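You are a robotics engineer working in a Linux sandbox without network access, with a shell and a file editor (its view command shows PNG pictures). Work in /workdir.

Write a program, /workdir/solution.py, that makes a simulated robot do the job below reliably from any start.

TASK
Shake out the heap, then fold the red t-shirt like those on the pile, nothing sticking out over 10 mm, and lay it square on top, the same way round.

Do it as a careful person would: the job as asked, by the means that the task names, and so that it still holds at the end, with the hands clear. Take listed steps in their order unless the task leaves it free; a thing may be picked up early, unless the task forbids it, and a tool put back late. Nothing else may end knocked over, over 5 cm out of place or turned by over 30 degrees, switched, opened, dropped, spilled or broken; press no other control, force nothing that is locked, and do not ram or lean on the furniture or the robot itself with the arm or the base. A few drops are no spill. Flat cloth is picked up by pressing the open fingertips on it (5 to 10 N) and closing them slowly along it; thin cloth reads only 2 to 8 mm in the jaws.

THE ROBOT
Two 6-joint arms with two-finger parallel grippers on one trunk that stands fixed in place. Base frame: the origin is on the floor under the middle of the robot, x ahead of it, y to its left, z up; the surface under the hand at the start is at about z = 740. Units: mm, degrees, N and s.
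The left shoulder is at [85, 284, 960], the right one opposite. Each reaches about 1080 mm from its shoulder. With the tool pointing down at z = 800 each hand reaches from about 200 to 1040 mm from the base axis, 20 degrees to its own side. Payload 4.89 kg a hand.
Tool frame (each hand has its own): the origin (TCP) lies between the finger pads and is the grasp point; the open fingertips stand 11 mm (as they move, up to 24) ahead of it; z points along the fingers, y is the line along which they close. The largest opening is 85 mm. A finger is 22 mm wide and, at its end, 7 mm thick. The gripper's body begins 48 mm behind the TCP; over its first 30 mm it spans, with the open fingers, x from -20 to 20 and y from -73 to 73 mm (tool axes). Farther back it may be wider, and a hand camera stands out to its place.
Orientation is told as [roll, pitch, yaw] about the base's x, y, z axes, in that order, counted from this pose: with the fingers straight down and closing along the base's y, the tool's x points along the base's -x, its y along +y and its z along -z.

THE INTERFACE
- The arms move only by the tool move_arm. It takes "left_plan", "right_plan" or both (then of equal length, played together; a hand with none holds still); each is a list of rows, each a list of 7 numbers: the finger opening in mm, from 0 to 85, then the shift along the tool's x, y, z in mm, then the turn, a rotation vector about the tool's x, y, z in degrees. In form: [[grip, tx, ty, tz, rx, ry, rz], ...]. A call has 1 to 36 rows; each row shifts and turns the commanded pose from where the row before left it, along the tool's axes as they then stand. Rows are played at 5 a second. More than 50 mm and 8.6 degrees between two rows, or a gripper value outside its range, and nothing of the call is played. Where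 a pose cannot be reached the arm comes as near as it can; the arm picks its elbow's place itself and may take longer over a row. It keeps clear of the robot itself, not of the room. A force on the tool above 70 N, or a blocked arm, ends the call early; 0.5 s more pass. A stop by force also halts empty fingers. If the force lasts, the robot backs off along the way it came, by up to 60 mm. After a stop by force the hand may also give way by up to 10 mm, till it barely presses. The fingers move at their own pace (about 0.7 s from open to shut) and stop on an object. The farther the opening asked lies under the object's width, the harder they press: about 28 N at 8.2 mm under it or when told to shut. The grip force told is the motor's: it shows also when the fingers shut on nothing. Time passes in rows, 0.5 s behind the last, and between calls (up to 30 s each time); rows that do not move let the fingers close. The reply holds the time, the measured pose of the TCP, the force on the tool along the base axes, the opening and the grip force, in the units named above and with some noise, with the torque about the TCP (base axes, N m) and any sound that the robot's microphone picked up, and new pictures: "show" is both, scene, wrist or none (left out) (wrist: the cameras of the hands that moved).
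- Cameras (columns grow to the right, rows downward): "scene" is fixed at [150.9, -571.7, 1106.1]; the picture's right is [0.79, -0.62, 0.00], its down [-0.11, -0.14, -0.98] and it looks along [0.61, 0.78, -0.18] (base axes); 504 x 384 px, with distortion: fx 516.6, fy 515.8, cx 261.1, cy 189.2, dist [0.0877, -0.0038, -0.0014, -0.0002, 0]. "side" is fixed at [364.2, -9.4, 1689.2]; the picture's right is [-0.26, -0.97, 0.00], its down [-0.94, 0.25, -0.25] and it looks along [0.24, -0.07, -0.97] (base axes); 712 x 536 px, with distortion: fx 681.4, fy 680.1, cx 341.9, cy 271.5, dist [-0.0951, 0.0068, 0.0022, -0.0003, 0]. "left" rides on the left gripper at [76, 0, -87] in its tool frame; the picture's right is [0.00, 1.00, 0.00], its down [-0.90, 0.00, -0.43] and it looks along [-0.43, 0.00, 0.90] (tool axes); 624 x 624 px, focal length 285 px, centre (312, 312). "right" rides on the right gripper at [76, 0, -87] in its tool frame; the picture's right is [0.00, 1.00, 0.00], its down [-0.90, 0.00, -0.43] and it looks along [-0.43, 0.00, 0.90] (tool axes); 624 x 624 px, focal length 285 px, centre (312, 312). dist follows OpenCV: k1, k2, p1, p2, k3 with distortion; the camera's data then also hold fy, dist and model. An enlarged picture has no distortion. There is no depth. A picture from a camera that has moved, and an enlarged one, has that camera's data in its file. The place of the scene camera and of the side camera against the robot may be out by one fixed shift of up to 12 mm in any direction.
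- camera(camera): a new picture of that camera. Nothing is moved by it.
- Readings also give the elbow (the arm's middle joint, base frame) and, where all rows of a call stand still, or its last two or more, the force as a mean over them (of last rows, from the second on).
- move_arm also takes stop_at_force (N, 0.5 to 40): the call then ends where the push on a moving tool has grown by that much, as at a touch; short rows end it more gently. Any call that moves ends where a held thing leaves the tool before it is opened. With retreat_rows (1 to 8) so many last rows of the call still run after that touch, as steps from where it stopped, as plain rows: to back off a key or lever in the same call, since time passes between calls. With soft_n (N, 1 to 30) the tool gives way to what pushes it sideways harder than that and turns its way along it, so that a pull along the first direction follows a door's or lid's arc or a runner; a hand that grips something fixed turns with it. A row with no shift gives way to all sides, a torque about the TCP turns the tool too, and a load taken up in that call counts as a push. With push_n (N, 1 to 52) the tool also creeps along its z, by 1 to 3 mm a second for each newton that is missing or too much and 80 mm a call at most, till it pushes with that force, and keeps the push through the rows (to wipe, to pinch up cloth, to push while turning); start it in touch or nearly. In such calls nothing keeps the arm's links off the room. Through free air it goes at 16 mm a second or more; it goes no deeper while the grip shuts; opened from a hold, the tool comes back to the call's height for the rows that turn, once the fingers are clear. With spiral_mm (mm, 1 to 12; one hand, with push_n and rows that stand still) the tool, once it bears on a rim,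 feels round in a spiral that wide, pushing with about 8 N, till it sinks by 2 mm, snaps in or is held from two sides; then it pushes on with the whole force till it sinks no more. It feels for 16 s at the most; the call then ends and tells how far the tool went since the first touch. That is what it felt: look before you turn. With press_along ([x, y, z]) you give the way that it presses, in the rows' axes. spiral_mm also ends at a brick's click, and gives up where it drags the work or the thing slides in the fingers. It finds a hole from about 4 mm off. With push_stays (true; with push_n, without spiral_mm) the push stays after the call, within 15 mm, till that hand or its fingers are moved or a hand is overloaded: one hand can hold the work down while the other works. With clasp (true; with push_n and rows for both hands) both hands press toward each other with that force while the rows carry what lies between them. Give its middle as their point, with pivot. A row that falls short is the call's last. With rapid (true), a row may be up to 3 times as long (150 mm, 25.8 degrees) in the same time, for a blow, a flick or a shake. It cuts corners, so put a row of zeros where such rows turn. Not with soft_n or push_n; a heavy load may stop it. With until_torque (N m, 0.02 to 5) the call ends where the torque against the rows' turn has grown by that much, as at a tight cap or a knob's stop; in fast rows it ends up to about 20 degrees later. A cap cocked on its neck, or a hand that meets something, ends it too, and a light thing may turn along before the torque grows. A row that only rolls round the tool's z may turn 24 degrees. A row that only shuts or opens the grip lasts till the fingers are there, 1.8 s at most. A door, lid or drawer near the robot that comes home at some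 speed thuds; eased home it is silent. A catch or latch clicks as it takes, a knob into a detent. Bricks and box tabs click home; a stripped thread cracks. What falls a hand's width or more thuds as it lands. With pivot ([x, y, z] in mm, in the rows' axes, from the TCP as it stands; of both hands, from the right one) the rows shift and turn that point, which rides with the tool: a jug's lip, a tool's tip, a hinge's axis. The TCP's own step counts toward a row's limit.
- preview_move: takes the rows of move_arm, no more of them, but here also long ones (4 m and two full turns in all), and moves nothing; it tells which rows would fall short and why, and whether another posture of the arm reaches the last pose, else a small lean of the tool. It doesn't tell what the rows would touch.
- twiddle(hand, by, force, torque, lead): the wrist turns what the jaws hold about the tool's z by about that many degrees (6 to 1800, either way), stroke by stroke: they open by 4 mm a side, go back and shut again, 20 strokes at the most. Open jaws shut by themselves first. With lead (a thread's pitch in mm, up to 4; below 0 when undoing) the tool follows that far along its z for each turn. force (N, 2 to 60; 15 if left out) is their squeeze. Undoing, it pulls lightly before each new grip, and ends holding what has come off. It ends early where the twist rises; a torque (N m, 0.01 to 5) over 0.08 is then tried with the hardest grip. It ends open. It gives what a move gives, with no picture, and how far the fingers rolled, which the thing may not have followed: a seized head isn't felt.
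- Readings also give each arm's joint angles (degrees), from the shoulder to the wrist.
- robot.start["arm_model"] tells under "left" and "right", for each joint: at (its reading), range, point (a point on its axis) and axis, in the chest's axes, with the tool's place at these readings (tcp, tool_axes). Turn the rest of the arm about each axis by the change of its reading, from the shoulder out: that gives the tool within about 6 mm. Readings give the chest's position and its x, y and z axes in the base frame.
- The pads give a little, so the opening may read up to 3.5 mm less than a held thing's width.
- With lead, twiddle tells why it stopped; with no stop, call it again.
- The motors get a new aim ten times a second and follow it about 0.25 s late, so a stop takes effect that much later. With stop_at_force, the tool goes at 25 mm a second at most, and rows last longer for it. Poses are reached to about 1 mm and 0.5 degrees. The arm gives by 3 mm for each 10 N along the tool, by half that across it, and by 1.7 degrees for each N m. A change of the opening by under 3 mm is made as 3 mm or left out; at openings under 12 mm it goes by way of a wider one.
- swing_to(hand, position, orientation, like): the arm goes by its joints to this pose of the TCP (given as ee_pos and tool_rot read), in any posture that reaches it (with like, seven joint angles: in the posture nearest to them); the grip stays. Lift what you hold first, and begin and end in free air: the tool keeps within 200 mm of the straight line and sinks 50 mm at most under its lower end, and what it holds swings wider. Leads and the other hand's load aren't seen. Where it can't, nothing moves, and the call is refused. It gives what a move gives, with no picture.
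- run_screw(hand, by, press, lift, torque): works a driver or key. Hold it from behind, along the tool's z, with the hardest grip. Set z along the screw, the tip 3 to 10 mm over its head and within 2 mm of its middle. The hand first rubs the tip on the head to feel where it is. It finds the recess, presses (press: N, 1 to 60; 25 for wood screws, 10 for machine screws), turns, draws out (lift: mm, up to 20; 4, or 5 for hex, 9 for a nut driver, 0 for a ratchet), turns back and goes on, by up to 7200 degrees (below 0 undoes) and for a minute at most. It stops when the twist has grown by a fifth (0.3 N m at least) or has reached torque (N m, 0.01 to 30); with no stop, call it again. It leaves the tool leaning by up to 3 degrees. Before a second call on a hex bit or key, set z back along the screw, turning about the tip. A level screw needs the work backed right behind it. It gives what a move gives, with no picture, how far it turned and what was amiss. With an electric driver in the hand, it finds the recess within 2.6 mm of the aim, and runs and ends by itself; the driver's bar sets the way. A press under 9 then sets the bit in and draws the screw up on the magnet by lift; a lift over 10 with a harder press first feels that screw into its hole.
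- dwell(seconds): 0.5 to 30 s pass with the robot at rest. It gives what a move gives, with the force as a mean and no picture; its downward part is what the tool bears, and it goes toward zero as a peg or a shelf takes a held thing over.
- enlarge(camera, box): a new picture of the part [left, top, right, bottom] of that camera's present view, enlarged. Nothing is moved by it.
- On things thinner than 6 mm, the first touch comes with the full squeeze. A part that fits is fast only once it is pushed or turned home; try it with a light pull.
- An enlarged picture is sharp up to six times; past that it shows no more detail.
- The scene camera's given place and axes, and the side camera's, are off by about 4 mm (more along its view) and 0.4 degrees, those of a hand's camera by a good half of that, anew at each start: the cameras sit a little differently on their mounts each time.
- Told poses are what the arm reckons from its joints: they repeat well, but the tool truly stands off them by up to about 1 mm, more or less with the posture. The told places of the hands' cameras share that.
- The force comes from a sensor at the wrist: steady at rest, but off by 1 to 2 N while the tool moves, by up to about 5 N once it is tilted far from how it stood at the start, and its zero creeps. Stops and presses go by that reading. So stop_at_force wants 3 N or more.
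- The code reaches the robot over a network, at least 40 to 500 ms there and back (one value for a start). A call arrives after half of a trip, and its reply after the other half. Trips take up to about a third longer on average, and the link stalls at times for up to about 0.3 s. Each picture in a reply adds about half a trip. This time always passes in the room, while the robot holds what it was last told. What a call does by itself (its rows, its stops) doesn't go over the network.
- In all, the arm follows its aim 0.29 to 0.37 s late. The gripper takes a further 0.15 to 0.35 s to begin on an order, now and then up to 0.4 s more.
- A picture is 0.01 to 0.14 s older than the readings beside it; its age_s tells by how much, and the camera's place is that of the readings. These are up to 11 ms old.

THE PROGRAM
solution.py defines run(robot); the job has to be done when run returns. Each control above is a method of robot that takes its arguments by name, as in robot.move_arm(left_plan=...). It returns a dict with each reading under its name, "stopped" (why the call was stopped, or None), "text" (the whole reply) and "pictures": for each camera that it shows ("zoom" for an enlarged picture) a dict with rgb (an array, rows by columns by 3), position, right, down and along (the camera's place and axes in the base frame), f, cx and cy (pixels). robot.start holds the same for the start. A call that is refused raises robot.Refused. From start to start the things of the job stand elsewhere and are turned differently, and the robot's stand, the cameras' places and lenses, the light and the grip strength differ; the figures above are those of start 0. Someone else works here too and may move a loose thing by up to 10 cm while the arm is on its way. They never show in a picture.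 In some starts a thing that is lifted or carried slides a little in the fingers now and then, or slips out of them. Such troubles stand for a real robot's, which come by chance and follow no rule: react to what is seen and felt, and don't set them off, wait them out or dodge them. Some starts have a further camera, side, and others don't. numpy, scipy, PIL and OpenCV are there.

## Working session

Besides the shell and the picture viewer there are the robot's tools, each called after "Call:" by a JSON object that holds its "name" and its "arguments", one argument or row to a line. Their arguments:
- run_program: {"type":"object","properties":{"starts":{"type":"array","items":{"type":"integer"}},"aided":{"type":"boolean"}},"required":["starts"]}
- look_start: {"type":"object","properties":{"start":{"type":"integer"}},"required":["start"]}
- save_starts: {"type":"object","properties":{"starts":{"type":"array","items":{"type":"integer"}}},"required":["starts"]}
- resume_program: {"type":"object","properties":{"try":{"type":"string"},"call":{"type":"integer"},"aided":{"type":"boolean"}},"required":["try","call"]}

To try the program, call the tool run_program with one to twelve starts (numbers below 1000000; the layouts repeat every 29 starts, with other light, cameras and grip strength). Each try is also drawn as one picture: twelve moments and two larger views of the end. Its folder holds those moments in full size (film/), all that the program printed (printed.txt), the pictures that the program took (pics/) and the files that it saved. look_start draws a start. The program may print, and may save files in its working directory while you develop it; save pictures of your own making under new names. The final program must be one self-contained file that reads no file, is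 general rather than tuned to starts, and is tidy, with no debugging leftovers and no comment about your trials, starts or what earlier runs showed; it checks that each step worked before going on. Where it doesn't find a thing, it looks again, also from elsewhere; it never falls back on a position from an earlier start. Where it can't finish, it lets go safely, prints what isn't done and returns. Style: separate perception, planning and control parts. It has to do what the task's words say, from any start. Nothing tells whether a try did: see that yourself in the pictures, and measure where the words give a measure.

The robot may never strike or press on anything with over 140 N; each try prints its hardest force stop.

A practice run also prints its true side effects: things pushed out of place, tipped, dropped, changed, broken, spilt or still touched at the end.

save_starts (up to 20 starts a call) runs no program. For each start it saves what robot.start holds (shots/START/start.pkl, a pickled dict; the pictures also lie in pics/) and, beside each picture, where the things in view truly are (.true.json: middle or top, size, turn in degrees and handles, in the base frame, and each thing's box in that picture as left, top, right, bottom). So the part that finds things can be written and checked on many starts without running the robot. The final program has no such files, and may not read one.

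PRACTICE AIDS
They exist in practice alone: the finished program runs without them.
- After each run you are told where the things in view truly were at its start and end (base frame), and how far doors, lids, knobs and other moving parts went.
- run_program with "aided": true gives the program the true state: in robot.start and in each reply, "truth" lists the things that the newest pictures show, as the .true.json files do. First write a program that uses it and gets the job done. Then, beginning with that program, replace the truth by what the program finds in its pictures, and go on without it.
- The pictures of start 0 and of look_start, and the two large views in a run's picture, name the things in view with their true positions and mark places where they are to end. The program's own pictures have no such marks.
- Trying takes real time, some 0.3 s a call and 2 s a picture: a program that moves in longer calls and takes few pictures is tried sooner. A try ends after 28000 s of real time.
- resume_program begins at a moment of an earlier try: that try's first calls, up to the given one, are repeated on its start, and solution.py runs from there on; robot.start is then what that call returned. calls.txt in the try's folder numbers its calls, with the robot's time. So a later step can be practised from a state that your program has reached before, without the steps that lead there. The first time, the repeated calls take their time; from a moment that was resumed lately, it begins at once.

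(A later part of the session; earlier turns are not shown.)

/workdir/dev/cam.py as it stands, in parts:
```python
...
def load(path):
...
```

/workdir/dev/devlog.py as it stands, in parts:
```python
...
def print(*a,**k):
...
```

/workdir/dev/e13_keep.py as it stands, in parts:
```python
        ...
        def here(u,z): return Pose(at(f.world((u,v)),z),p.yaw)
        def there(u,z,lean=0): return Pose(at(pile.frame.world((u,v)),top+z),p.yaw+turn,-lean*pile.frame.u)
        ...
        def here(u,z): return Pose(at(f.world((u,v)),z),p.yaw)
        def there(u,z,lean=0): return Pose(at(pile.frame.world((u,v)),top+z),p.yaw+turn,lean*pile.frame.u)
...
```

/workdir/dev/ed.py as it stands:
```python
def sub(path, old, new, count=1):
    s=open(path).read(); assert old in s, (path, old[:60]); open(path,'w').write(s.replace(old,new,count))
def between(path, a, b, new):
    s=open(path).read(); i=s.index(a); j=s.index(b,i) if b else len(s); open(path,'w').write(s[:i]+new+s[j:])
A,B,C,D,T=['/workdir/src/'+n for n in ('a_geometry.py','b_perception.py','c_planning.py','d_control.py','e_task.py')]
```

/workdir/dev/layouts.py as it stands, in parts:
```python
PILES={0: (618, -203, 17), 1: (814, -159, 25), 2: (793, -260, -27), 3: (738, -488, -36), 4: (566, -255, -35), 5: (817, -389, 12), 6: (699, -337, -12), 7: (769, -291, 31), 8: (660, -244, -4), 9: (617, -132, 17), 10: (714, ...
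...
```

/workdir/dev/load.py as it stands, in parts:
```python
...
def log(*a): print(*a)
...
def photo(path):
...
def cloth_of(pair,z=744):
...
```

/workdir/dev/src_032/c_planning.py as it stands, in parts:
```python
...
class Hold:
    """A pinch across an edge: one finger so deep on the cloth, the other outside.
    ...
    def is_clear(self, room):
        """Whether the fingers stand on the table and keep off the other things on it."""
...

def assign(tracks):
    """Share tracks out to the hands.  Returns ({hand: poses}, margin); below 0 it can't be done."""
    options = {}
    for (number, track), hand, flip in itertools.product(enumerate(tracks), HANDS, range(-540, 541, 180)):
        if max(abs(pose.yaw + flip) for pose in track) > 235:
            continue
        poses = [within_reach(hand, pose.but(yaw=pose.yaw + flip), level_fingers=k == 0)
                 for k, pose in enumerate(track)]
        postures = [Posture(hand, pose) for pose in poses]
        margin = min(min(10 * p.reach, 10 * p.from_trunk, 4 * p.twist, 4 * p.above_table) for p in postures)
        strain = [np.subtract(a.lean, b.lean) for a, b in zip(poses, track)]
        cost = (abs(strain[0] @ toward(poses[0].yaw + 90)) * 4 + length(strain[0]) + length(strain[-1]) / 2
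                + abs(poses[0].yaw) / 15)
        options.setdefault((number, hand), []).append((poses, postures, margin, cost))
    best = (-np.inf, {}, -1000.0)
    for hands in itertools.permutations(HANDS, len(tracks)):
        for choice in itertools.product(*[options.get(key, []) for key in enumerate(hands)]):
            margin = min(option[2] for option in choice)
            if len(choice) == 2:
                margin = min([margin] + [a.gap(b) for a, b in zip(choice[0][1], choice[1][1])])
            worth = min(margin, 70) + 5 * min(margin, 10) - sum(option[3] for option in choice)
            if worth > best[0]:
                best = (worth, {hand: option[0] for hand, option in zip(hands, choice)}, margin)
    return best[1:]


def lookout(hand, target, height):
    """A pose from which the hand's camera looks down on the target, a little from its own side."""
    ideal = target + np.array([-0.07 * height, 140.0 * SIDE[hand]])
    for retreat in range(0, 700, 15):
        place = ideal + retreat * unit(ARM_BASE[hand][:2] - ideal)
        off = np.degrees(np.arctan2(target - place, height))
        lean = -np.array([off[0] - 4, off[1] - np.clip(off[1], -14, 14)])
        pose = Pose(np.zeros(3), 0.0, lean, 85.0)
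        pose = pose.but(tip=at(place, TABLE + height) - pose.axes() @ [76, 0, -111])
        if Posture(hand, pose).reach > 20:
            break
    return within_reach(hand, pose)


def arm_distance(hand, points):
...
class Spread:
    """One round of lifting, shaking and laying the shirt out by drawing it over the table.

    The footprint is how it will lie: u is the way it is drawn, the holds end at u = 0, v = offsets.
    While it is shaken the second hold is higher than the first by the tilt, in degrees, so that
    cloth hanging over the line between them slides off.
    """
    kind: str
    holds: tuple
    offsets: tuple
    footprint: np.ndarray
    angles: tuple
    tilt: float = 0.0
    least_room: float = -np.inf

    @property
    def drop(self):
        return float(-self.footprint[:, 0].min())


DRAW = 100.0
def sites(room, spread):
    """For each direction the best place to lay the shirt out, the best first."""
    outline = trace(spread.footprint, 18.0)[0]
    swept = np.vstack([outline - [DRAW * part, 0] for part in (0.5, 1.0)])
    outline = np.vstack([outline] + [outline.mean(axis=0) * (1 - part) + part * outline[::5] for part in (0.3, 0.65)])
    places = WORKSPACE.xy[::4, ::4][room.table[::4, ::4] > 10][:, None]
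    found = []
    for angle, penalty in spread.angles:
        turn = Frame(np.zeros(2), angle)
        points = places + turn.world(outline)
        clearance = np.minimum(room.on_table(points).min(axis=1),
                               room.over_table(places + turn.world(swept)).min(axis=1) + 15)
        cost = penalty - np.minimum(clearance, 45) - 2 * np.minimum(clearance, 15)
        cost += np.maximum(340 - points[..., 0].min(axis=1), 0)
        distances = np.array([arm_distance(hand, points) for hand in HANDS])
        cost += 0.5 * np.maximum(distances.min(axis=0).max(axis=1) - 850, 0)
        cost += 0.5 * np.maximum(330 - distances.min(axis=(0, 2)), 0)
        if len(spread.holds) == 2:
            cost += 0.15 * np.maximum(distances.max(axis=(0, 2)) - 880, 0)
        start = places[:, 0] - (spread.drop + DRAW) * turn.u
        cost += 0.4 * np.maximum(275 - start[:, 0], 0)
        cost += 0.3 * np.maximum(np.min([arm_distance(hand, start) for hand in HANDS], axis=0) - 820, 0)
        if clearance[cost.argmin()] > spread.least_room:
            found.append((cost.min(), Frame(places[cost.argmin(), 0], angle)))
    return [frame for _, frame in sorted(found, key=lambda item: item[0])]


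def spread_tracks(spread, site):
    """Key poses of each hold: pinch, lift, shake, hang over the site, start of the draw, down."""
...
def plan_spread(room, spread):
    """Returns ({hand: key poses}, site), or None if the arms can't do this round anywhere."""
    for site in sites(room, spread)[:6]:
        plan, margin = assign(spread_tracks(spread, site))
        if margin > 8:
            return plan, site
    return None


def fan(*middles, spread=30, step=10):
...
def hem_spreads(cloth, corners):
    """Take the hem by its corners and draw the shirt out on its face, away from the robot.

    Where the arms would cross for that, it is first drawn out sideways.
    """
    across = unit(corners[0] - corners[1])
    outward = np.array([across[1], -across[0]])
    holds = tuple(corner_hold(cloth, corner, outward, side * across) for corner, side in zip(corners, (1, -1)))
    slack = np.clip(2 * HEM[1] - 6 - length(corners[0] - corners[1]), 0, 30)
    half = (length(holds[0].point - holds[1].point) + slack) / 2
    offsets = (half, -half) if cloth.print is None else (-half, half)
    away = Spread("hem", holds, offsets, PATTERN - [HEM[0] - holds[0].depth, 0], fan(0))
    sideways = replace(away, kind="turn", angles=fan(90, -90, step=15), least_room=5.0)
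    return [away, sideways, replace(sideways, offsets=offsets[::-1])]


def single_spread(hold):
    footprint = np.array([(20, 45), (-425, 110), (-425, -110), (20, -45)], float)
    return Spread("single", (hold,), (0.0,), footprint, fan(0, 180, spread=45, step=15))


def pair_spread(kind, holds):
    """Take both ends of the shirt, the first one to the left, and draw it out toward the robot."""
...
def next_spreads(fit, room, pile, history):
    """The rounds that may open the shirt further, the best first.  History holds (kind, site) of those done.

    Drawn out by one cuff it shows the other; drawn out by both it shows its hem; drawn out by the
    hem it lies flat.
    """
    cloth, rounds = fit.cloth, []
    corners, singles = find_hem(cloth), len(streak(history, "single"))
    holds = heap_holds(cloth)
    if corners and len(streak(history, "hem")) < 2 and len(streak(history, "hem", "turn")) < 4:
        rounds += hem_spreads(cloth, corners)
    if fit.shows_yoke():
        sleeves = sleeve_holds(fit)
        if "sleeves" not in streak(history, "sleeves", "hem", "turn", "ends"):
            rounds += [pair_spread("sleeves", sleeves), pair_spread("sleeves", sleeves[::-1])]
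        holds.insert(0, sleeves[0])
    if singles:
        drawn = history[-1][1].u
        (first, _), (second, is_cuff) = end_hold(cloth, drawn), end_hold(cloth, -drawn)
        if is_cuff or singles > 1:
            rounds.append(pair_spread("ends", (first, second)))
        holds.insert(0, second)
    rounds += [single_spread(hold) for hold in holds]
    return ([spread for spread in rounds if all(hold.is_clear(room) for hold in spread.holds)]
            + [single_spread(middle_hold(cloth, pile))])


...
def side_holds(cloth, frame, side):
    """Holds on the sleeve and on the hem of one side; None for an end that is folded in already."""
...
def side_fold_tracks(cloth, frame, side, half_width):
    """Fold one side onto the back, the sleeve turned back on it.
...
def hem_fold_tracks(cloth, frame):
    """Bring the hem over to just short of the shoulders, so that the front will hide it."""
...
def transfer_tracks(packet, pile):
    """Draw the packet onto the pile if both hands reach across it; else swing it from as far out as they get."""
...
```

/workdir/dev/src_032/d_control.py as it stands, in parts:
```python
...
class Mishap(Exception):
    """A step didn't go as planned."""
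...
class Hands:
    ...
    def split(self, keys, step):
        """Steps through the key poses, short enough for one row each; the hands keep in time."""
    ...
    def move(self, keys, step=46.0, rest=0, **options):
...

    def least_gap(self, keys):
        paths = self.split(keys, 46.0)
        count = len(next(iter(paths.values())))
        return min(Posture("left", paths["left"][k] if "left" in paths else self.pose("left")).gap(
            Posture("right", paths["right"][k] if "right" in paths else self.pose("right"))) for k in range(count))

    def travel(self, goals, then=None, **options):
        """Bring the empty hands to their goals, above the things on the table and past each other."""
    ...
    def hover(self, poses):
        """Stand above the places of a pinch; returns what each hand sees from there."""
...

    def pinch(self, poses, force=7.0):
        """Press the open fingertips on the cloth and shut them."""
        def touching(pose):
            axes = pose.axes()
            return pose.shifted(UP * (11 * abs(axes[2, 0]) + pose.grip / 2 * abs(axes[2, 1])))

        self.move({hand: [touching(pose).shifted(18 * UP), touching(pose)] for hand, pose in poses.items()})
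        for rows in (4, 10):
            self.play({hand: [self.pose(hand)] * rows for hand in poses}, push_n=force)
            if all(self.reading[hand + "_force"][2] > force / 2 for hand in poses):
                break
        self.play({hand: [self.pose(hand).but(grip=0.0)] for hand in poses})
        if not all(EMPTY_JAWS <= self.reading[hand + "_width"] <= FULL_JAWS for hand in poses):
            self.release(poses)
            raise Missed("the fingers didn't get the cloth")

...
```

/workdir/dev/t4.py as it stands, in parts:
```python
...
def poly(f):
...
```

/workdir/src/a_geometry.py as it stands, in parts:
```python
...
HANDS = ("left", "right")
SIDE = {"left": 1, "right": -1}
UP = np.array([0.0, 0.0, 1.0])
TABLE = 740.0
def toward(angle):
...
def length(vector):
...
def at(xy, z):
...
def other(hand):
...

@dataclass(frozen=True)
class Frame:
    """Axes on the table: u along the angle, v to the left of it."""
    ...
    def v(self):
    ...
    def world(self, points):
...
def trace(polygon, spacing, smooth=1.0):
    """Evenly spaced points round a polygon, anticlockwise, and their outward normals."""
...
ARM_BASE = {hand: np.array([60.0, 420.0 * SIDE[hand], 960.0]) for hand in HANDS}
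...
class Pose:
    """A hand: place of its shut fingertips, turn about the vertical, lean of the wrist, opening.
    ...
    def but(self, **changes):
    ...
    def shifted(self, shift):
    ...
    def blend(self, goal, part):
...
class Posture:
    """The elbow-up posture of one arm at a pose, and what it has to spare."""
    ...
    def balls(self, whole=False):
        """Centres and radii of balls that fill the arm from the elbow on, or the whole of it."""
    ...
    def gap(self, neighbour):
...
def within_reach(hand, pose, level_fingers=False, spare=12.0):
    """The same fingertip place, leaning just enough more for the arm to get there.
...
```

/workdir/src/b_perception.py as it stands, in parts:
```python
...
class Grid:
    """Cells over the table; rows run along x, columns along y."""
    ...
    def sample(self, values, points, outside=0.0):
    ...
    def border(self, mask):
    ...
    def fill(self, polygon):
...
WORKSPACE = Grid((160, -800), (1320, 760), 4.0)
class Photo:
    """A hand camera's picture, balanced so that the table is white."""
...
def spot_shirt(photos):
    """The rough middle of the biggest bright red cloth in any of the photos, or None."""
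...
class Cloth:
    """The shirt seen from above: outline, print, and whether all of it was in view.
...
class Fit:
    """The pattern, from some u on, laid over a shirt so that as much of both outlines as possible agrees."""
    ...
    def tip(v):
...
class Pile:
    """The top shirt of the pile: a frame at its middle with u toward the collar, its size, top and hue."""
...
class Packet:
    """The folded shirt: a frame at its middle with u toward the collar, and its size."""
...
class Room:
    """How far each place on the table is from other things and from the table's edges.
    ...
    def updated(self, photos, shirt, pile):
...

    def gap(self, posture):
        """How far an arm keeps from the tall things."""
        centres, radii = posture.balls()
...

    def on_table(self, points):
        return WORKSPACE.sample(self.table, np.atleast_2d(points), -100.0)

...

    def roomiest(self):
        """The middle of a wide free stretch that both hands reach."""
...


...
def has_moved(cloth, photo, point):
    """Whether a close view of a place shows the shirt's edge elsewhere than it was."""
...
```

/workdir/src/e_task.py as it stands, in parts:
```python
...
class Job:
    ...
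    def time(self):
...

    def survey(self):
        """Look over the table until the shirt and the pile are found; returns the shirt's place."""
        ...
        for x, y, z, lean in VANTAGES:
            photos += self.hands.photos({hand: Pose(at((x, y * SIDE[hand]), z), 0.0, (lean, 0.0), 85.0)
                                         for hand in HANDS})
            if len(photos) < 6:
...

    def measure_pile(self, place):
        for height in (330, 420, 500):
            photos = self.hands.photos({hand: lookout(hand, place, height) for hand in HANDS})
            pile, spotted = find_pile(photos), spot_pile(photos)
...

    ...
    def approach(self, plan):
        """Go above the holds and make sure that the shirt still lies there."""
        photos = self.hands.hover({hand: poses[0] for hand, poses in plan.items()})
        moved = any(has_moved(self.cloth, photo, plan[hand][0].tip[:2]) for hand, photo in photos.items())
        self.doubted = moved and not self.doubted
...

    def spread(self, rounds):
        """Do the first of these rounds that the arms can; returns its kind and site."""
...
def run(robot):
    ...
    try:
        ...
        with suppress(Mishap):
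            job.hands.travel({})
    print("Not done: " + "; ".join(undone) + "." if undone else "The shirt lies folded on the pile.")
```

View /workdir/dev/a.png

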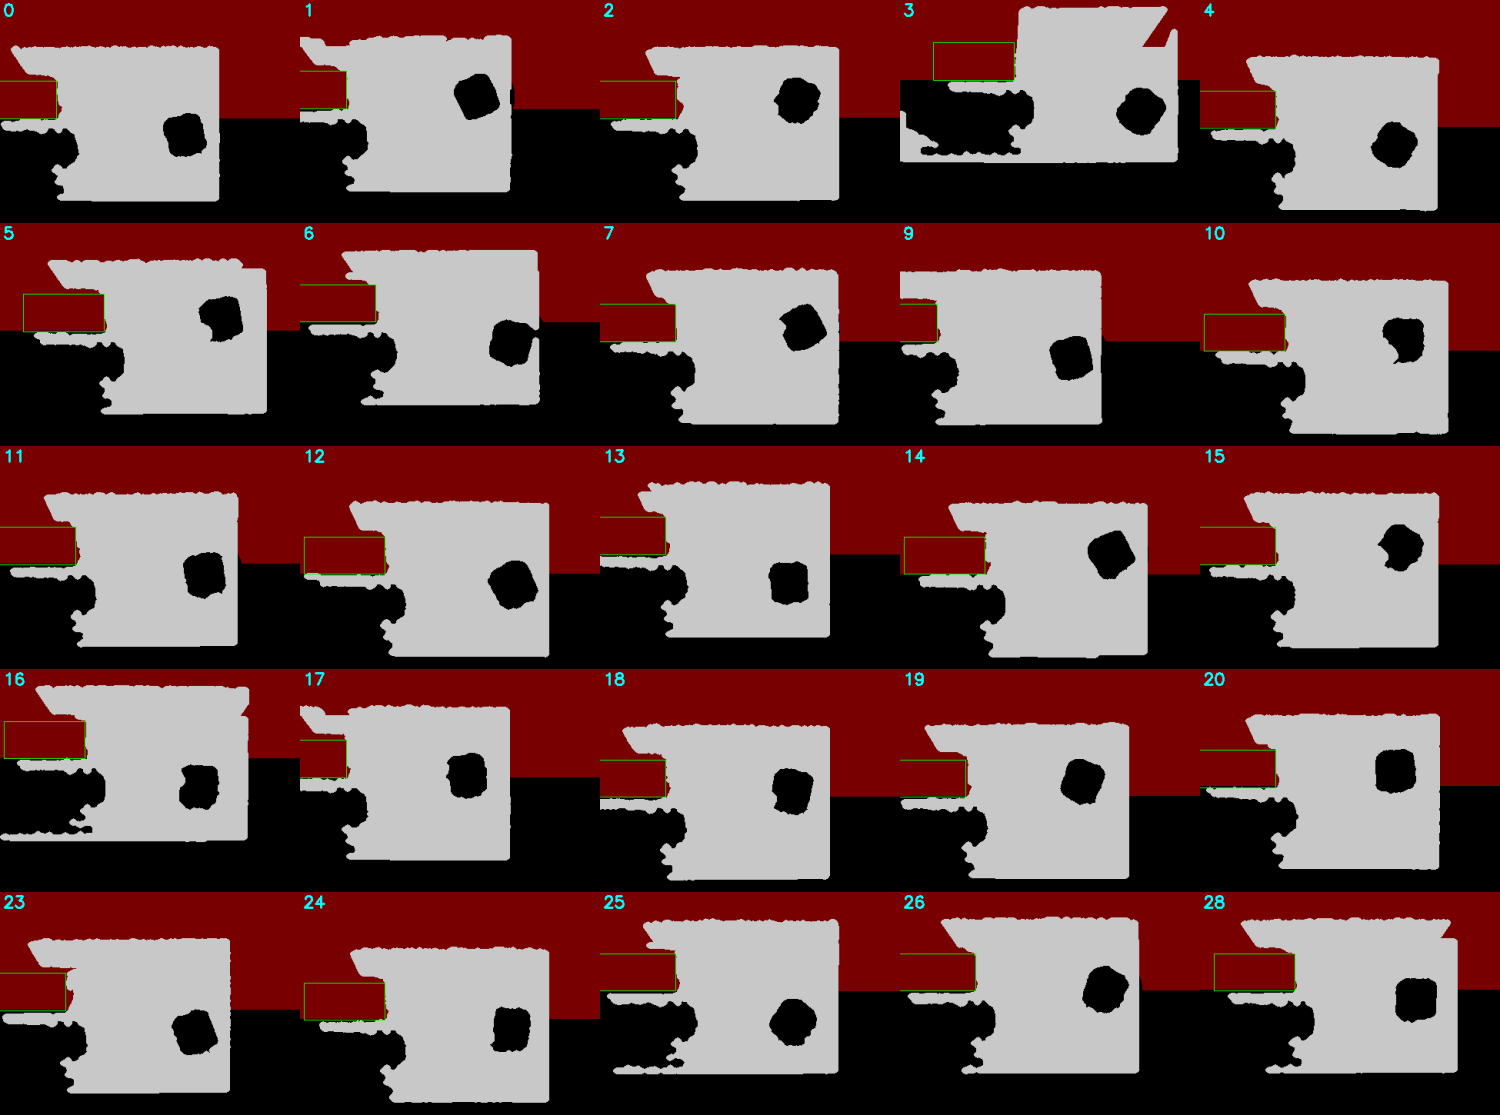

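```bash
cd /workdir; python3 - <<'E'
exec(open('/workdir/dev/ed.py').read())
between(C,'def assign(tracks):','def lookout','''def assign(tracks, room=None):
    """Share tracks out to the hands.  Returns ({hand: poses}, margin); below 0 it can't be done."""
    options = {}
    for (number, track), hand, flip in itertools.product(enumerate(tracks), HANDS, range(-540, 541, 180)):
        if max(abs(pose.yaw + flip) for pose in track) > 235:
            continue
        poses = [within_reach(hand, pose.but(yaw=pose.yaw + flip), level_fingers=k == 0)
                 for k, pose in enumerate(track)]
        postures = [Posture(hand, pose) for pose in poses]
        margin = min(min(10 * p.reach, 10 * p.from_trunk, 4 * p.twist, 4 * p.above_table) for p in postures)
        postures += [Posture(hand, within_reach(hand, pose.shifted(80 * UP))) for pose in (poses[0], poses[-1])]
        margin = min([margin] + [room.gap(posture) for posture in postures if room])
        strain = [np.subtract(a.lean, b.lean) for a, b in zip(poses, track)]
        cost = (abs(strain[0] @ toward(poses[0].yaw + 90)) * 4 + length(strain[0]) + length(strain[-1]) / 2
                + abs(poses[0].yaw) / 15)
        options.setdefault((number, hand), []).append((poses, postures, margin, cost))
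    best = (-np.inf, {}, -1000.0)
    for hands in itertools.permutations(HANDS, len(tracks)):
        for choice in itertools.product(*[options.get(key, []) for key in enumerate(hands)]):
            margin = min(option[2] for option in choice)
            if len(choice) == 2:
                margin = min([margin] + [a.gap(b) for a, b in zip(choice[0][1], choice[1][1])])
            worth = min(margin, 70) + 5 * min(margin, 10) - sum(option[3] for option in choice)
            if worth > best[0]:
                best = (worth, {hand: option[0] for hand, option in zip(hands, choice)}, margin)
    return best[1:]


def passages(here, goals, room):
    """Ways for the empty hands to their goals, over the things on the table and past each other, the safest first.

    A hand without a goal goes out of the way.
    """
    def raised(pose, height):
        return pose.but(tip=at(pose.tip, max(pose.tip[2], TABLE + height)))

    def crowding(keys):
        postures = [[Posture(hand, within_reach(hand, a.blend(b, part), spare=4.0))
                     for a, b in zip([here[hand]] + keys[hand], keys[hand]) for part in np.linspace(0.2, 1, 5)]
                    for hand in HANDS]
        gaps = [left.gap(right) for left, right in zip(*postures)]
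        gaps += [room.gap(posture) for posture in itertools.chain(*postures) if room]
        return np.sum(np.maximum(20 - np.array(gaps), 0) ** 2)

    goals = {hand: goals.get(hand) or Pose(at((480, 400 * SIDE[hand]), TABLE + 380), grip=85.0) for hand in HANDS}
    start = {hand: raised(here[hand], 110) for hand in HANDS}
    halfway = {hand: start[hand].blend(goals[hand], 0.5) for hand in HANDS}
    routes = [{hand: [start[hand], goals[hand]] for hand in HANDS},
              {hand: [start[hand], raised(halfway[hand].shifted([0, 130 * SIDE[hand], 60]), 300), goals[hand]]
               for hand in HANDS},
              {hand: [raised(here[hand], 330), raised(goals[hand], 330), goals[hand]] for hand in HANDS}]
    routes += [{first: [start[first]] + 3 * [goals[first]], second: 2 * [here[second]] + [start[second], goals[second]]}
               for first, second in itertools.permutations(HANDS)]
    return routes if crowding(routes[0]) == 0 else sorted(routes, key=crowding)


''')
sub(C,"plan, margin = assign(spread_tracks(spread, site))","plan, margin = assign(spread_tracks(spread, site), room)")
between(D,'    def least_gap(self','    def pinch(self','''    def travel(self, goals, room, **options):
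        """Bring the empty hands to their goals, by another way if they are held up."""
        for choice in range(3):
            with suppress(Mishap):
                return self.move(passages({hand: self.pose(hand) for hand in HANDS}, goals, room)[choice], **options)
        raise Mishap("the hands don't get through")

    def photos(self, goals, room):
        """Go to the goals; returns what each hand sees from there."""
        self.travel(goals, room, rest=1, show="wrist")
        return [Photo(self.reading["pictures"][hand], Posture(other(hand), self.pose(other(hand))), self.grip[hand] > 80)
                for hand in goals]

''')
sub(T,"""            photos += self.hands.photos({hand: Pose(at((x, y * SIDE[hand]), z), 0.0, (lean, 0.0), 85.0)
                                         for hand in HANDS})""","""            photos += self.hands.photos({hand: Pose(at((x, y * SIDE[hand]), z), 0.0, (lean, 0.0), 85.0)
                                         for hand in HANDS}, self.room)""")
sub(T,"""    def survey(self):""","""    def view(self, place, height):
        return self.hands.photos({hand: lookout(hand, place, height) for hand in HANDS}, self.room)

    def survey(self):""")
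sub(T,"photos = self.hands.photos({hand: lookout(hand, place, height) for hand in HANDS})","photos = self.view(place, height)",2)
sub(T,"""        photos = self.hands.hover({hand: poses[0] for hand, poses in plan.items()})
        moved = any(has_moved(self.cloth, photo, plan[hand][0].tip[:2]) for hand, photo in photos.items())""",
"""        photos = self.hands.photos({hand: poses[0].shifted(80 * UP) for hand, poses in plan.items()}, self.room)
        moved = any(has_moved(self.cloth, photo, poses[0].tip[:2]) for poses, photo in zip(plan.values(), photos))""")
sub(T,"job.hands.travel({})","job.hands.travel({}, job.room)")
E
cat > dev/t31.py <<'E'
"""offline planning chain over all layouts"""
import sys,pickle,time; sys.path.insert(0,'dev')
from load import *
exec(open('dev/layouts.py').read(),S.__dict__)
np.set_printoptions(precision=0,suppress=True)
R=pickle.load(open('dev/rooms.pkl','rb'))
def synth(poly,pr=None):
    c=S.Cloth.__new__(S.Cloth); m=(poly.min(0)+poly.max(0))/2
    c.grid=g=S.Grid(m-380,m+380,1.0); c.mask=g.fill(poly); c.outline,c.normals=S.trace(g.border(c.mask),2.0,2.5)
    c.points=g.xy[::3,::3][c.mask[::3,::3]]; c.area=float(c.mask.sum()); c.middle=m; c.print=pr; c.z=744; return c
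def desc(p): return p and '%s@%s/%d'%(''.join(h[0] for h in p[0]),p[1].origin,p[1].angle)
def first(room,rounds):
    for sp in rounds:
        p=S.plan_spread(room,sp)
        if p: return sp,p
    return None,None
def setup(lay):
    x,y,an=S.PILES[lay]; pile=S.Pile(S.Frame(np.array([x,y],float),an),189,172,781,50)
    room=S.Room(R[lay]['free'],pile.frame.origin)
    pair=R[lay]['looks'][0]; c=cloth_of(pair)
    if len(R[lay]['looks'])>1:
        ph=[photo(f) for f in R[lay]['looks'][1]]; room=room.updated(ph,S.spot_shirt(ph),pile.frame.origin)
    return pile,room,c
def hem_after(site,pr):
    fr=S.Frame(site.world((0,0)),site.angle+180)
    c=synth(fr.world(S.PATTERN*(1,0.9)-(110,0)),pr)
    return c,[fr.world((278,s*130)) for s in (1,-1)]
def chain(lay):
    pile,room,c=setup(lay); out=[]
    sp,p=first(room,S.next_spreads(S.Fit(c),room,pile,[])); out.append(f'{sp.kind} {desc(p)}')
    if sp.kind=='single':
        site=p[1]; holds=(S.Hold(site.world((18,0)),-site.u,18,30),S.Hold(site.world((-420,0)),site.u,18,30))
        p=S.plan_spread(room,S.pair_spread('ends',holds)); q=S.plan_spread(room,S.pair_spread('ends',holds[::-1])); out.append(f'ends {desc(p)} rev {desc(q)}')
        p=p or q
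    if not p: return out
    site=p[1]
    c,corners=hem_after(site,site.origin); corners=corners if (corners[0]-corners[1])@S.toward(site.angle-90)>0 else corners[::-1]
    sp,p=first(room,S.hem_spreads(c,corners)); out.append(f'faceup: {sp and sp.kind} {desc(p)}')
    if p and sp.kind=='turn':
        fr=S.Frame(p[1].world((-366,0)),p[1].angle); c2=synth(fr.world(S.PATTERN)); 
        sp,p=first(room,S.hem_spreads(c2,[fr.world((388,s*145)) for s in (1,-1)])[:1]); out.append(f'then {sp and sp.kind} {desc(p)}')
    c.print=None
    sp,p=first(room,S.hem_spreads(c,corners)); out.append(f'down: {sp and sp.kind} {desc(p)}')
    if not p: return out
    fr=S.Frame(p[1].world((-366,0)),p[1].angle); c=synth(fr.world(S.PATTERN))
    ms=[S.assign(S.side_fold_tracks(c,fr,s,80))[1] for s in (1,-1)]
    clear=all(h.is_clear(room) for s in (1,-1) for h in S.side_holds(c,fr,s))
    c=synth(fr.world([(0,-86),(0,86),(388,78),(388,-78)])); ms.append(S.assign(S.hem_fold_tracks(c,fr))[1])
    c=synth(fr.world([(0,-88),(0,88),(195,88),(195,-88)])); P=S.Packet(c,fr.angle+180); tr=S.transfer_tracks(P,pile); plan,m=S.assign(tr); ms.append(m)
    out.append(f'folds {np.array(ms)} clear {clear} swing {any(p.swift for p in tr[0])} lean {max(S.length(p.lean) for v in plan.values() for p in v):.0f}')
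    return out
if __name__=='__main__':
    for lay in [int(a) for a in sys.argv[1:]] or sorted(R):
        t=time.time(); print(lay,' | '.join(chain(lay)),'%.0fs'%(time.time()-t),flush=True)
E
python3 dev/t31.py
```

```text
0 single l@[800.  96.]/0 | ends lr@[400. 112.]/180 rev lr@[400. 112.]/180 | faceup: turn lr@[848. -32.]/-60 | then None None | down: hem lr@[704. 112.]/0 | folds [100.  97.  39.  44.] clear True swing False lean 31 10s
1 single l@[800.  96.]/0 | ends lr@[400. 112.]/180 rev lr@[400. 112.]/180 | faceup: turn lr@[512. -80.]/-105 | then hem lr@[720. 128.]/20 | down: hem lr@[720. 128.]/20 | folds [93. 99. 40. 48.] clear True swing False lean 31 5s
2 single r@[800.  96.]/0 | ends lr@[368.  16.]/180 rev lr@[368.  16.]/180 | faceup: turn lr@[ 496. -224.]/-105 | then hem lr@[704.  64.]/30 | down: hem lr@[704.  64.]/30 | folds [119. 139.  37.  45.] clear True swing True lean 51 5s
3 single r@[ 896. -352.]/-45 | ends None rev lr@[ 528. -160.]/180 | faceup: None None | down: hem lr@[ 864. -160.]/0 | folds [64. 25. 40. 48.] clear True swing True lean 61 8s
4 single r@[800.  96.]/0 | ends lr@[560. 128.]/150 rev lr@[560. 128.]/150 | faceup: turn lr@[ 800. -112.]/-75 | then None None | down: hem lr@[720. -16.]/-10 | folds [106.  97.  40.  50.] clear True swing False lean 31 8s
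5 single r@[ 800. -192.]/0 | ends lr@[ 416. -128.]/180 rev None | faceup: turn lr@[576.  80.]/90 | then hem lr@[720. -64.]/30 | down: hem lr@[720. -64.]/30 | folds [136.  68.  -4.  30.] clear True swing True lean 51 9s
6 single r@[848. 224.]/30 | ends None rev lr@[448.  16.]/180 | faceup: None None | down: hem lr@[784.   0.]/0 | folds [74. 74. 40. 48.] clear True swing False lean 48 8s
7 single r@[800.  96.]/0 | ends lr@[368.   0.]/180 rev lr@[368.   0.]/180 | faceup: turn lr@[ 480. -192.]/-120 | then hem lr@[704.  80.]/30 | down: hem lr@[704.  80.]/30 | folds [117. 137.  39.  42.] clear True swing False lean 31 7s
9 single l@[800.  96.]/0 | ends lr@[416. 208.]/180 rev lr@[416. 208.]/180 | faceup: None None | down: hem lr@[736. 192.]/0 | folds [32. 97. 33. 47.] clear True swing False lean 31 7s
10 single r@[800. -80.]/0 | ends lr@[400. -48.]/190 rev lr@[400. -48.]/190 | faceup: turn lr@[ 752. -160.]/-90 | then None None | down: hem lr@[720. -64.]/-10 | folds [93. 92. 40. 50.] clear False swing False lean 34 7s
11 single r@[800.  96.]/0 | ends lr@[368.  16.]/180 rev lr@[368.  16.]/180 | faceup: turn lr@[ 704. -160.]/-90 | then hem lr@[720.   0.]/0 | down: hem lr@[720.   0.]/0 | folds [79. 87. 40. 48.] clear True swing False lean 31 7s
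12 single r@[800. -96.]/0 | ends lr@[368. -32.]/180 rev lr@[368. -32.]/180 | faceup: turn lr@[ 624. -160.]/-120 | then hem lr@[720. -48.]/0 | down: hem lr@[720. -48.]/0 | folds [91. 73. 40. 20.] clear True swing False lean 31 8s
13 single l@[800.  96.]/0 | ends lr@[384.  80.]/180 rev lr@[384.  80.]/180 | faceup: None None | down: hem lr@[736.  32.]/-10 | folds [113. 100.  40.  49.] clear True swing False lean 31 9s
14 single r@[ 800. -112.]/0 | ends lr@[400. -96.]/190 rev lr@[400. -96.]/190 | faceup: turn lr@[ 480. -224.]/-120 | then hem lr@[704. -80.]/-10 | down: hem lr@[704. -80.]/-10 | folds [86. 83. 40. 47.] clear True swing False lean 31 7s
15 single r@[800.  96.]/0 | ends lr@[368. -16.]/180 rev lr@[368. -16.]/180 | faceup: turn lr@[ 496. -224.]/-105 | then hem lr@[720.   0.]/0 | down: hem lr@[720.   0.]/0 | folds [79. 87. 40. 48.] clear True swing True lean 51 7s
16 single r@[896. 176.]/30 | ends None rev None 4s
17 single l@[800. 112.]/0 | ends lr@[416. 176.]/180 rev lr@[416. 176.]/180 | faceup: turn lr@[480. -32.]/-120 | then hem lr@[736. 192.]/10 | down: hem lr@[736. 192.]/10 | folds [46. 65. 40. 50.] clear True swing False lean 31 8s
18 single l@[800.  96.]/0 | ends lr@[368.  48.]/180 rev lr@[368.  48.]/180 | faceup: turn lr@[ 416. -128.]/-120 | then hem lr@[752.  48.]/0 | down: hem lr@[752.  48.]/0 | folds [72. 84. 40. 48.] clear True swing False lean 31 9s
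19 single l@[800.  96.]/0 | ends lr@[400.  48.]/190 rev lr@[400.  48.]/190 | faceup: turn lr@[ 448. -128.]/-120 | then hem lr@[896.  32.]/-20 | down: hem lr@[896.  32.]/-20 | folds [115. 109.  37.  46.] clear True swing False lean 33 9s
20 single r@[800.  96.]/0 | ends lr@[400. -16.]/190 rev lr@[400. -16.]/190 | faceup: turn lr@[ 496. -224.]/-105 | then hem lr@[704.  64.]/30 | down: hem lr@[704.  64.]/30 | folds [119. 139.  37.  45.] clear True swing False lean 40 8s
23 single l@[800.  96.]/0 | ends lr@[368.  64.]/180 rev lr@[368.  64.]/180 | faceup: turn lr@[848. -96.]/-60 | then hem lr@[704.  64.]/0 | down: hem lr@[704.  64.]/0 | folds [99. 94. 40. 37.] clear True swing False lean 31 10s
24 single r@[800. -96.]/0 | ends lr@[368. -16.]/180 rev lr@[368. -16.]/180 | faceup: turn lr@[ 720. -192.]/-90 | then None None | down: hem lr@[720. -80.]/-10 | folds [86. 86. 40. 50.] clear True swing False lean 31 8s
25 single r@[832. 144.]/0 | ends None rev lr@[416.  64.]/180 | faceup: None None | down: hem lr@[752.  16.]/-10 | folds [110.  99.  40.  50.] clear True swing False lean 32 10s
26 single r@[848. 128.]/0 | ends None rev lr@[448.  16.]/180 | faceup: turn lr@[ 528. -224.]/-120 | then hem lr@[784.   0.]/0 | down: hem lr@[784.   0.]/0 | folds [74. 74. 40. 48.] clear True swing True lean 51 8s
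28 single r@[ 848. -144.]/0 | ends lr@[448. -64.]/180 rev None | faceup: None None | down: hem lr@[768.   0.]/20 | folds [109. 120.  39.  48.] clear True swing True lean 51 8s
```

```bash
cd /workdir; for d in runs/02[2346]_start* runs/032*; do [ -f $d/log.txt ] && echo "$(basename $d) L$(( ${d##*start} % 29 )): $(grep -h '^SPREAD' $d/log.txt | grep -v None | awk '{printf "%s ",$2}' | cut -c1-150)"; done | column -c 200
cat > dev/t32.py <<'E'
exec(open('dev/t31.py').read().split("if __name__")[0])
def why(room,sp,n=3):
    for site in S.sites(room,sp)[:n]:
        plan,m=S.assign(S.spread_tracks(sp,site),room); print(' site',site.origin,site.angle,'margin %.0f'%m)
        if not plan: continue
        P={h:[S.Posture(h,p) for p in v+[v[0].shifted(80*S.UP),v[-1].shifted(80*S.UP)]] for h,v in plan.items()}
        if len(P)==2: print('   gap',np.array([a.gap(b) for a,b in zip(P['left'],P['right'])]))
        for h in P: print('  ',h,plan[h][0].tip,plan[h][-1].tip,'room',np.array([room.gap(p) for p in P[h]]).min().round(),'reach %.0f trunk %.0f twist %.0f table %.0f'%tuple(min(getattr(p,k) for p in P[h][:-2]) for k in ('reach','from_trunk','twist','above_table')))
if __name__=='__main__':
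  for lay,o,a in ((6,(848,224),30),(16,(896,176),30),(25,(832,144),0),(26,(848,128),0)):
    pile,room,c=setup(lay); site=S.Frame(np.array(o,float),a); print(lay)
    why(room,S.pair_spread('ends',(S.Hold(site.world((18,0)),-site.u,18,30),S.Hold(site.world((-420,0)),site.u,18,30))),2)
E
python3 dev/t32.py
```

```text
6
 site [448.  16.] 180 margin -10
   gap [155. 142. 267. 182. 301. 298. 301. 301. 268. 140. 301.]
   left [861. 232. 745.] [448. 208. 756.] room -10.0 reach 79 trunk 67 twist 119 table 56
   right [487.  16. 745.] [ 448. -176.  756.] room 216.0 reach 71 trunk 88 twist 82 table 56
 site [464.   0.] 190 margin -10
   gap [155. 142. 275. 182. 301. 301. 301. 301. 271. 140. 301.]
   left [861. 232. 745.] [431. 190. 756.] room -10.0 reach 95 trunk 81 twist 119 table 56
   right [487.  16. 745.] [ 497. -190.  756.] room 201.0 reach 17 trunk 109 twist 82 table 56
16
 site [448.  32.] 180 margin -13
   gap [158. 152. 269. 182. 301. 298. 301. 301. 270. 152. 301.]
   left [909. 184. 745.] [448. 224. 756.] room -13.0 reach 36 trunk 58 twist 122 table 56
   right [535. -32. 745.] [ 448. -160.  756.] room 218.0 reach 66 trunk 99 twist 88 table 56
 site [480.  16.] 190 margin -13
   gap [158. 152. 277. 182. 301. 302. 301. 301. 270. 152. 301.]
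   left [909. 184. 745.] [447. 206. 756.] room -13.0 reach 36 trunk 82 twist 122 table 56
   right [535. -32. 745.] [ 513. -174.  756.] room 244.0 reach 14 trunk 131 twist 88 table 56
25
 site [416.  64.] 180 margin -14
   gap [ 15. -10. 219. 182. 301. 301. 301. 301. 277. -14. 301.]
   left [847. 144. 745.] [416. 256. 756.] room 34.0 reach 84 trunk 13 twist 95 table 56
   right [415. 144. 745.] [ 416. -128.  756.] room 216.0 reach 78 trunk 100 twist 39 table 56
 site [432.  48.] 190 margin -14
   gap [ 15. -10. 243. 182. 301. 301. 301. 301. 263. -14. 301.]
   left [847. 144. 745.] [399. 238. 756.] room 34.0 reach 84 trunk 24 twist 95 table 56
   right [415. 144. 745.] [ 465. -142.  756.] room 218.0 reach 28 trunk 112 twist 39 table 56
26
 site [448.  16.] 180 margin -22
   gap [  9. -19. 236. 182. 301. 298. 301. 301. 268. -22. 301.]
   left [863. 128. 745.] [448. 208. 756.] room 50.0 reach 63 trunk 67 twist 96 table 56
   right [431. 128. 745.] [ 448. -176.  756.] room 216.0 reach 71 trunk 88 twist 41 table 56
 site [480. -16.] 190 margin -22
   gap [  9. -19. 250. 182. 301. 301. 301. 301. 275. -22. 301.]
   left [863. 128. 745.] [447. 174. 756.] room 50.0 reach 63 trunk 103 twist 96 table 56
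   right [431. 128. 745.] [ 513. -206.  756.] room 193.0 reach 13 trunk 114 twist 41 table 56bash: column: command not found
```

```bash
cd /workdir; for d in runs/02[2346]_start* runs/032*; do [ -f $d/log.txt ] && echo "$(basename $d) L$(( ${d##*start} % 29 )): $(grep -h '^SPREAD' $d/log.txt | grep -v None | awk '{printf "%s ",$2}' | cut -c1-110)"; done | sed 's/single/S/g; s/ends/E/g; s/hem/H/g; s/sleeves/V/g; s/turn/T/g' | paste - - 
cat > dev/t33.py <<'E'
import sys,re; sys.path.insert(0,'dev')
from load import *
rows=[]
pat=re.compile(r'([lr]) (\[[-\d, ]+\]) (-?\d+) (\[[-\d, ]+\]) e(\d+) w([\d.]+)')
for f in sorted(glob.glob('runs/0[23]*_start*/log.txt')):
    if int(f[5:8])<22: continue
    L=open(f).read().split('\n'); best=None
    for i,l in enumerate(L):
        m=pat.findall(l)
        if len(m)==2:
            P={('left' if h=='l' else 'right'):S.Pose(np.array(eval(t),float),float(y),np.array(eval(le),float),float(w)) for h,t,y,le,e,w in m}
            g=S.Posture('left',P['left']).gap(S.Posture('right',P['right']))
            if g<15: rows.append((g,f[5:-8],'MISHAP' in L[i-1],[x[1:5] for x in m]))
seen=set()
for r in sorted(rows,key=lambda r:r[0]):
    if (r[1],r[2]) not in seen: seen.add((r[1],r[2])); print('%.0f'%r[0],*r[1:])
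E
python3 dev/t33.py
```

```text
022_start30 L1: S E H 	022_start31 L2: S E H 
022_start34 L5: S E H 	022_start35 L6: S E S S E V H 
022_start36 L7: S E H 	022_start39 L10: S S E V H 
022_start40 L11: S E H 	022_start41 L12: S E H 
023_start42 L13: S E H 	023_start43 L14: S E H 
023_start44 L15: S S E H S S E S E S 	023_start45 L16: S E S S E S E S S S E 
023_start46 L17: S E H 	023_start47 L18: S E H 
023_start48 L19: S S E H S E H 	023_start49 L20: S E H 
023_start52 L23: S E H 	023_start53 L24: S E H H 
023_start54 L25: S E H 	023_start55 L26: S E H 
024_start30 L1: S E H 	024_start31 L2: S E H 
024_start36 L7: S E S S E S S 	024_start40 L11: S E H 
024_start41 L12: S S E V H 	024_start42 L13: S E H 
024_start43 L14: S E S E S S E 	024_start46 L17: S E H 
024_start47 L18: S E H 	024_start49 L20: S E H 
024_start52 L23: S E H 	024_start54 L25: S E S S E S 
026_start60 L2: S E H 	026_start63 L5: S E H 
026_start64 L6: S E H 	026_start65 L7: S E H 
026_start68 L10: S E H 	026_start70 L12: S E H 
026_start72 L14: S E H 	026_start73 L15: S E H 
026_start74 L16: S E H 	026_start77 L19: S E H 
026_start83 L25: S E H 	026_start84 L26: S E H 
032_start102 L15: S E H 	032_start105 L18: S E H S S S E S E V H 
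032_start113 L26: S E H 	032_start115 L28: S E H 
032_start119 L3: S S S S S S S S S S S S S S S singl	032_start87 L0: S E H S S S E 
032_start89 L2: S E H S S E S E S E H 	032_start90 L3: S S S S S S S S S S S S S S S 
032_start91 L4: S S E V H T H 	032_start92 L5: S E H 
032_start96 L9: S E H S S S E 	032_start99 L12: S S E S H T H 
-10 022_start39 False [('[659, -127, 824]', '-163', '[0, 0]', '2'), ('[351, 136, 825]', '-93', '[0, 0]', '1')]
-9 032_start87 True [('[815, 98, 869]', '-85', '[0, 0]', '516'), ('[420, 206, 831]', '14', '[0, 0]', '674')]
-8 032_start96 True [('[794, 101, 850]', '-88', '[0, 0]', '511'), ('[409, 200, 845]', '5', '[0, 0]', '664')]
-8 032_start87 False [('[809, 102, 834]', '-82', '[0, 0]', '12'), ('[421, 207, 825]', '14', '[0, 0]', '0')]
-8 024_start54 False [('[850, 139, 831]', '-76', '[0, 0]', '8'), ('[480, 214, 826]', '32', '[0, 0]', '1')]
-3 032_start91 False [('[796, 107, 834]', '-78', '[0, 0]', '11'), ('[391, 167, 825]', '48', '[0, 0]', '2')]
-0 022_start35 False [('[827, 159, 827]', '-26', '[0, 0]', '2'), ('[418, 171, 824]', '-101', '[0, 0]', '1')]
2 026_start83 False [('[837, 144, 824]', '-96', '[0, 0]', '2'), ('[451, 161, 825]', '42', '[0, 0]', '1')]
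2 026_start65 False [('[656, -282, 872]', '-59', '[-26, -16]', '1'), ('[721, -393, 876]', '121', '[-26, -15]', '0')]
7 026_start84 False [('[860, 126, 825]', '-95', '[0, 0]', '1'), ('[467, 113, 825]', '47', '[0, 0]', '1')]
7 032_start105 False [('[803, 101, 825]', '-88', '[0, 0]', '1'), ('[399, 130, 825]', '-91', '[0, 0]', '1')]
9 024_start41 False [('[603, -164, 824]', '-173', '[0, 0]', '2'), ('[351, 132, 825]', '-84', '[0, 0]', '1')]
10 023_start54 False [('[859, 125, 826]', '-97', '[0, 0]', '1'), ('[490, 133, 824]', '28', '[0, 0]', '1')]
11 023_start44 False [('[815, 96, 825]', '-99', '[0, 0]', '2'), ('[392, 100, 824]', '-90', '[0, 0]', '2')]
12 032_start113 False [('[856, 131, 824]', '-91', '[0, 0]', '1'), ('[476, 120, 827]', '30', '[0, 0]', '2')]
13 023_start49 False [('[757, 111, 745]', '26', '[-7, 14]', '0'), ('[794, 41, 745]', '27', '[7, -14]', '4')]
13 024_start30 False [('[798, 88, 825]', '-103', '[0, 0]', '1'), ('[403, 117, 826]', '48', '[0, 0]', '2')]
14 032_start99 False [('[485, -329, 870]', '-61', '[-30, -8]', '1'), ('[553, -453, 874]', '119', '[-23, -21]', '1')]
```

```bash
cd /workdir; python3 - <<'E'
exec(open('/workdir/dev/ed.py').read())
sub(C,'''@dataclass(frozen=True)
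class Spread:''','''def awkwardness(left, right):
    """What it costs the hands to work at these places at once: long reaches, one hand under the other arm."""
    cost = 0.0
    for hand, own, others in (("left", left, right), ("right", right, left)):
        ray, rest, reach = own - ARM_BASE[hand][:2], others - ARM_BASE[hand][:2], arm_distance(hand, own)
        beside = SIDE[hand] * (ray[:, 1] * rest[:, 0] - ray[:, 0] * rest[:, 1]) / reach
        cost += 0.6 * np.maximum(reach - 870, 0) + 0.3 * np.maximum(250 - beside, 0) * (own[:, 0] > others[:, 0])
    return cost


@dataclass(frozen=True)
class Spread:''')
sub(C,'''    cloth hanging over the line between them slides off.
''','''    cloth hanging over the line between them slides off.  The sequel tells where in the footprint
    the left and the right hand will take it next.
''')
sub(C,'''    least_room: float = -np.inf

''','''    least_room: float = -np.inf
    sequel: tuple = ()

''')
sub(C,'''        start = places[:, 0] - (spread.drop + DRAW) * turn.u
''','''        if spread.sequel:
            grips = [places[:, 0] + turn.world(point) for point in spread.sequel]
            cost += awkwardness(*grips) + np.maximum(150 - np.minimum(*map(room.from_tall, grips)), 0)
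        start = places[:, 0] - (spread.drop + DRAW) * turn.u
''')
sub(C,'''least_room=5.0)''','''least_room=5.0,
                       sequel=((0, half), (0, -half)))''')
sub(C,'''fan(0, 180, spread=45, step=15))''','''fan(0, 180, spread=45, step=15), sequel=((0, 0), (-420, 0)))''')
sub(C,'''            rounds.append(pair_spread("ends", (first, second)))
''','''            rounds += [pair_spread("ends", (first, second)), pair_spread("ends", (second, first))]
''')
between(B,'    def gap(self, posture):','    def on_table','')
sub(B,'''    def roomiest(self):''','''    def from_tall(self, points):
        return WORKSPACE.sample(self.low, np.maximum(points, WORKSPACE.low))

    def gap(self, posture):
        """How far an arm keeps from the tall things."""
        centres, radii = posture.balls()
        return float((np.maximum(self.from_tall(centres[:, :2]), centres[:, 2] - TABLE - self.TALL) - radii).min())

    def roomiest(self):''')
E
python3 dev/t31.py | cut -c1-230
```

```text
0 single l@[784.  96.]/15 | ends lr@[400. 112.]/180 rev None | faceup: None None | down: hem lr@[704. 112.]/0 | folds [100.  97.  39.  44.] clear True swing False lean 31 8s
1 single l@[800. 112.]/15 | ends lr@[400. 112.]/180 rev None | faceup: turn lr@[512. -80.]/-105 | then hem lr@[720. 128.]/20 | down: hem lr@[720. 128.]/20 | folds [93. 99. 40. 48.] clear True swing False lean 31 8s
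2 single l@[784. -32.]/15 | ends lr@[368.  16.]/180 rev None | faceup: turn lr@[ 496. -224.]/-105 | then hem lr@[704.  64.]/30 | down: hem lr@[704.  64.]/30 | folds [119. 139.  37.  45.] clear True swing True lean 51 7s
3 single r@[560.  48.]/135 | ends lr@[ 528. -160.]/180 rev None | faceup: None None | down: hem lr@[ 864. -160.]/0 | folds [64. 25. 40. 48.] clear True swing True lean 61 9s
4 single r@[784.  80.]/15 | ends lr@[560. 128.]/150 rev None | faceup: None None | down: hem lr@[720. -16.]/-10 | folds [106.  97.  40.  50.] clear True swing False lean 31 6s
5 single r@[800. -32.]/30 | ends lr@[ 416. -128.]/180 rev None | faceup: turn lr@[576.  80.]/90 | then hem lr@[720. -64.]/30 | down: hem lr@[720. -64.]/30 | folds [136.  68.  -4.  30.] clear True swing True lean 51 7s
6 single r@[800. 176.]/45 | ends lr@[448.  16.]/180 rev None | faceup: None None | down: hem lr@[784.   0.]/0 | folds [74. 74. 40. 48.] clear True swing False lean 48 6s
7 single r@[784. -48.]/15 | ends lr@[368.   0.]/180 rev None | faceup: turn lr@[ 496. -208.]/-105 | then hem lr@[704.  80.]/30 | down: hem lr@[704.  80.]/30 | folds [117. 137.  39.  42.] clear True swing False lean 31 8s
9 single l@[784. 160.]/15 | ends lr@[416. 208.]/180 rev lr@[416. 208.]/180 | faceup: turn lr@[528. 416.]/90 | then hem lr@[736. 192.]/0 | down: hem lr@[736. 192.]/0 | folds [32. 97. 33. 47.] clear True swing False lean 31 9s
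10 single r@[784. -48.]/15 | ends lr@[400. -48.]/190 rev None | faceup: turn lr@[448. 160.]/105 | then hem lr@[720. -64.]/-10 | down: hem lr@[720. -64.]/-10 | folds [93. 92. 40. 50.] clear False swing False lean 34 9s
11 single r@[784.  80.]/15 | ends lr@[368.  16.]/180 rev None | faceup: None None | down: hem lr@[720.   0.]/0 | folds [79. 87. 40. 48.] clear True swing False lean 31 6s
12 single r@[784. -32.]/15 | ends lr@[368. -32.]/180 rev None | faceup: turn lr@[ 624. -144.]/-120 | then hem lr@[720. -48.]/0 | down: hem lr@[720. -48.]/0 | folds [91. 73. 40. 20.] clear True swing False lean 31 6s
13 single r@[816. 128.]/15 | ends lr@[384.  80.]/180 rev None | faceup: None None | down: hem lr@[736.  32.]/-10 | folds [113. 100.  40.  49.] clear True swing False lean 31 6s
14 single r@[784. -48.]/15 | ends lr@[400. -96.]/190 rev None | faceup: turn lr@[ 480. -224.]/-120 | then hem lr@[704. -80.]/-10 | down: hem lr@[704. -80.]/-10 | folds [86. 83. 40. 47.] clear True swing False lean 31 7s
15 single r@[784. -48.]/15 | ends lr@[368. -16.]/180 rev None | faceup: turn lr@[ 480. -224.]/-105 | then hem lr@[720.   0.]/0 | down: hem lr@[720.   0.]/0 | folds [79. 87. 40. 48.] clear True swing True lean 51 8s
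16 single r@[880. 144.]/30 | ends None rev None 4s
17 single l@[816. 144.]/15 | ends lr@[416. 176.]/180 rev lr@[416. 176.]/180 | faceup: turn lr@[480. -32.]/-120 | then hem lr@[736. 192.]/10 | down: hem lr@[736. 192.]/10 | folds [46. 65. 40. 50.] clear True swing False lean 31 7s
18 single l@[784.  80.]/15 | ends lr@[368.  48.]/180 rev None | faceup: turn lr@[ 416. -128.]/-120 | then hem lr@[752.  48.]/0 | down: hem lr@[752.  48.]/0 | folds [72. 84. 40. 48.] clear True swing False lean 31 8s
19 single l@[784.  80.]/15 | ends lr@[400.  48.]/190 rev None | faceup: turn lr@[ 448. -160.]/-105 | then hem lr@[896.  32.]/-20 | down: hem lr@[896.  32.]/-20 | folds [115. 109.  37.  46.] clear True swing False lean 33 8s
20 single r@[784.  80.]/15 | ends lr@[400. -16.]/190 rev None | faceup: turn lr@[ 496. -224.]/-105 | then hem lr@[704.  64.]/30 | down: hem lr@[704.  64.]/30 | folds [119. 139.  37.  45.] clear True swing False lean 40 7s
23 single l@[784.  80.]/15 | ends lr@[368.  64.]/180 rev None | faceup: None None | down: hem lr@[704.  64.]/0 | folds [99. 94. 40. 37.] clear True swing False lean 31 7s
24 single r@[784.  80.]/15 | ends lr@[368. -16.]/180 rev None | faceup: turn lr@[ 624. -144.]/-120 | then hem lr@[720. -80.]/-10 | down: hem lr@[720. -80.]/-10 | folds [86. 86. 40. 50.] clear True swing False lean 31 7s
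25 single r@[832. 192.]/30 | ends None rev None 4s
26 single r@[800. 128.]/45 | ends lr@[448.  16.]/180 rev None | faceup: turn lr@[ 544. -208.]/-105 | then hem lr@[784.   0.]/0 | down: hem lr@[784.   0.]/0 | folds [74. 74. 40. 48.] clear True swing True lean 51 8s
28 single r@[800.  96.]/45 | ends lr@[448. -64.]/180 rev None | faceup: None None | down: hem lr@[768.   0.]/20 | folds [109. 120.  39.  48.] clear True swing True lean 51 9s
```

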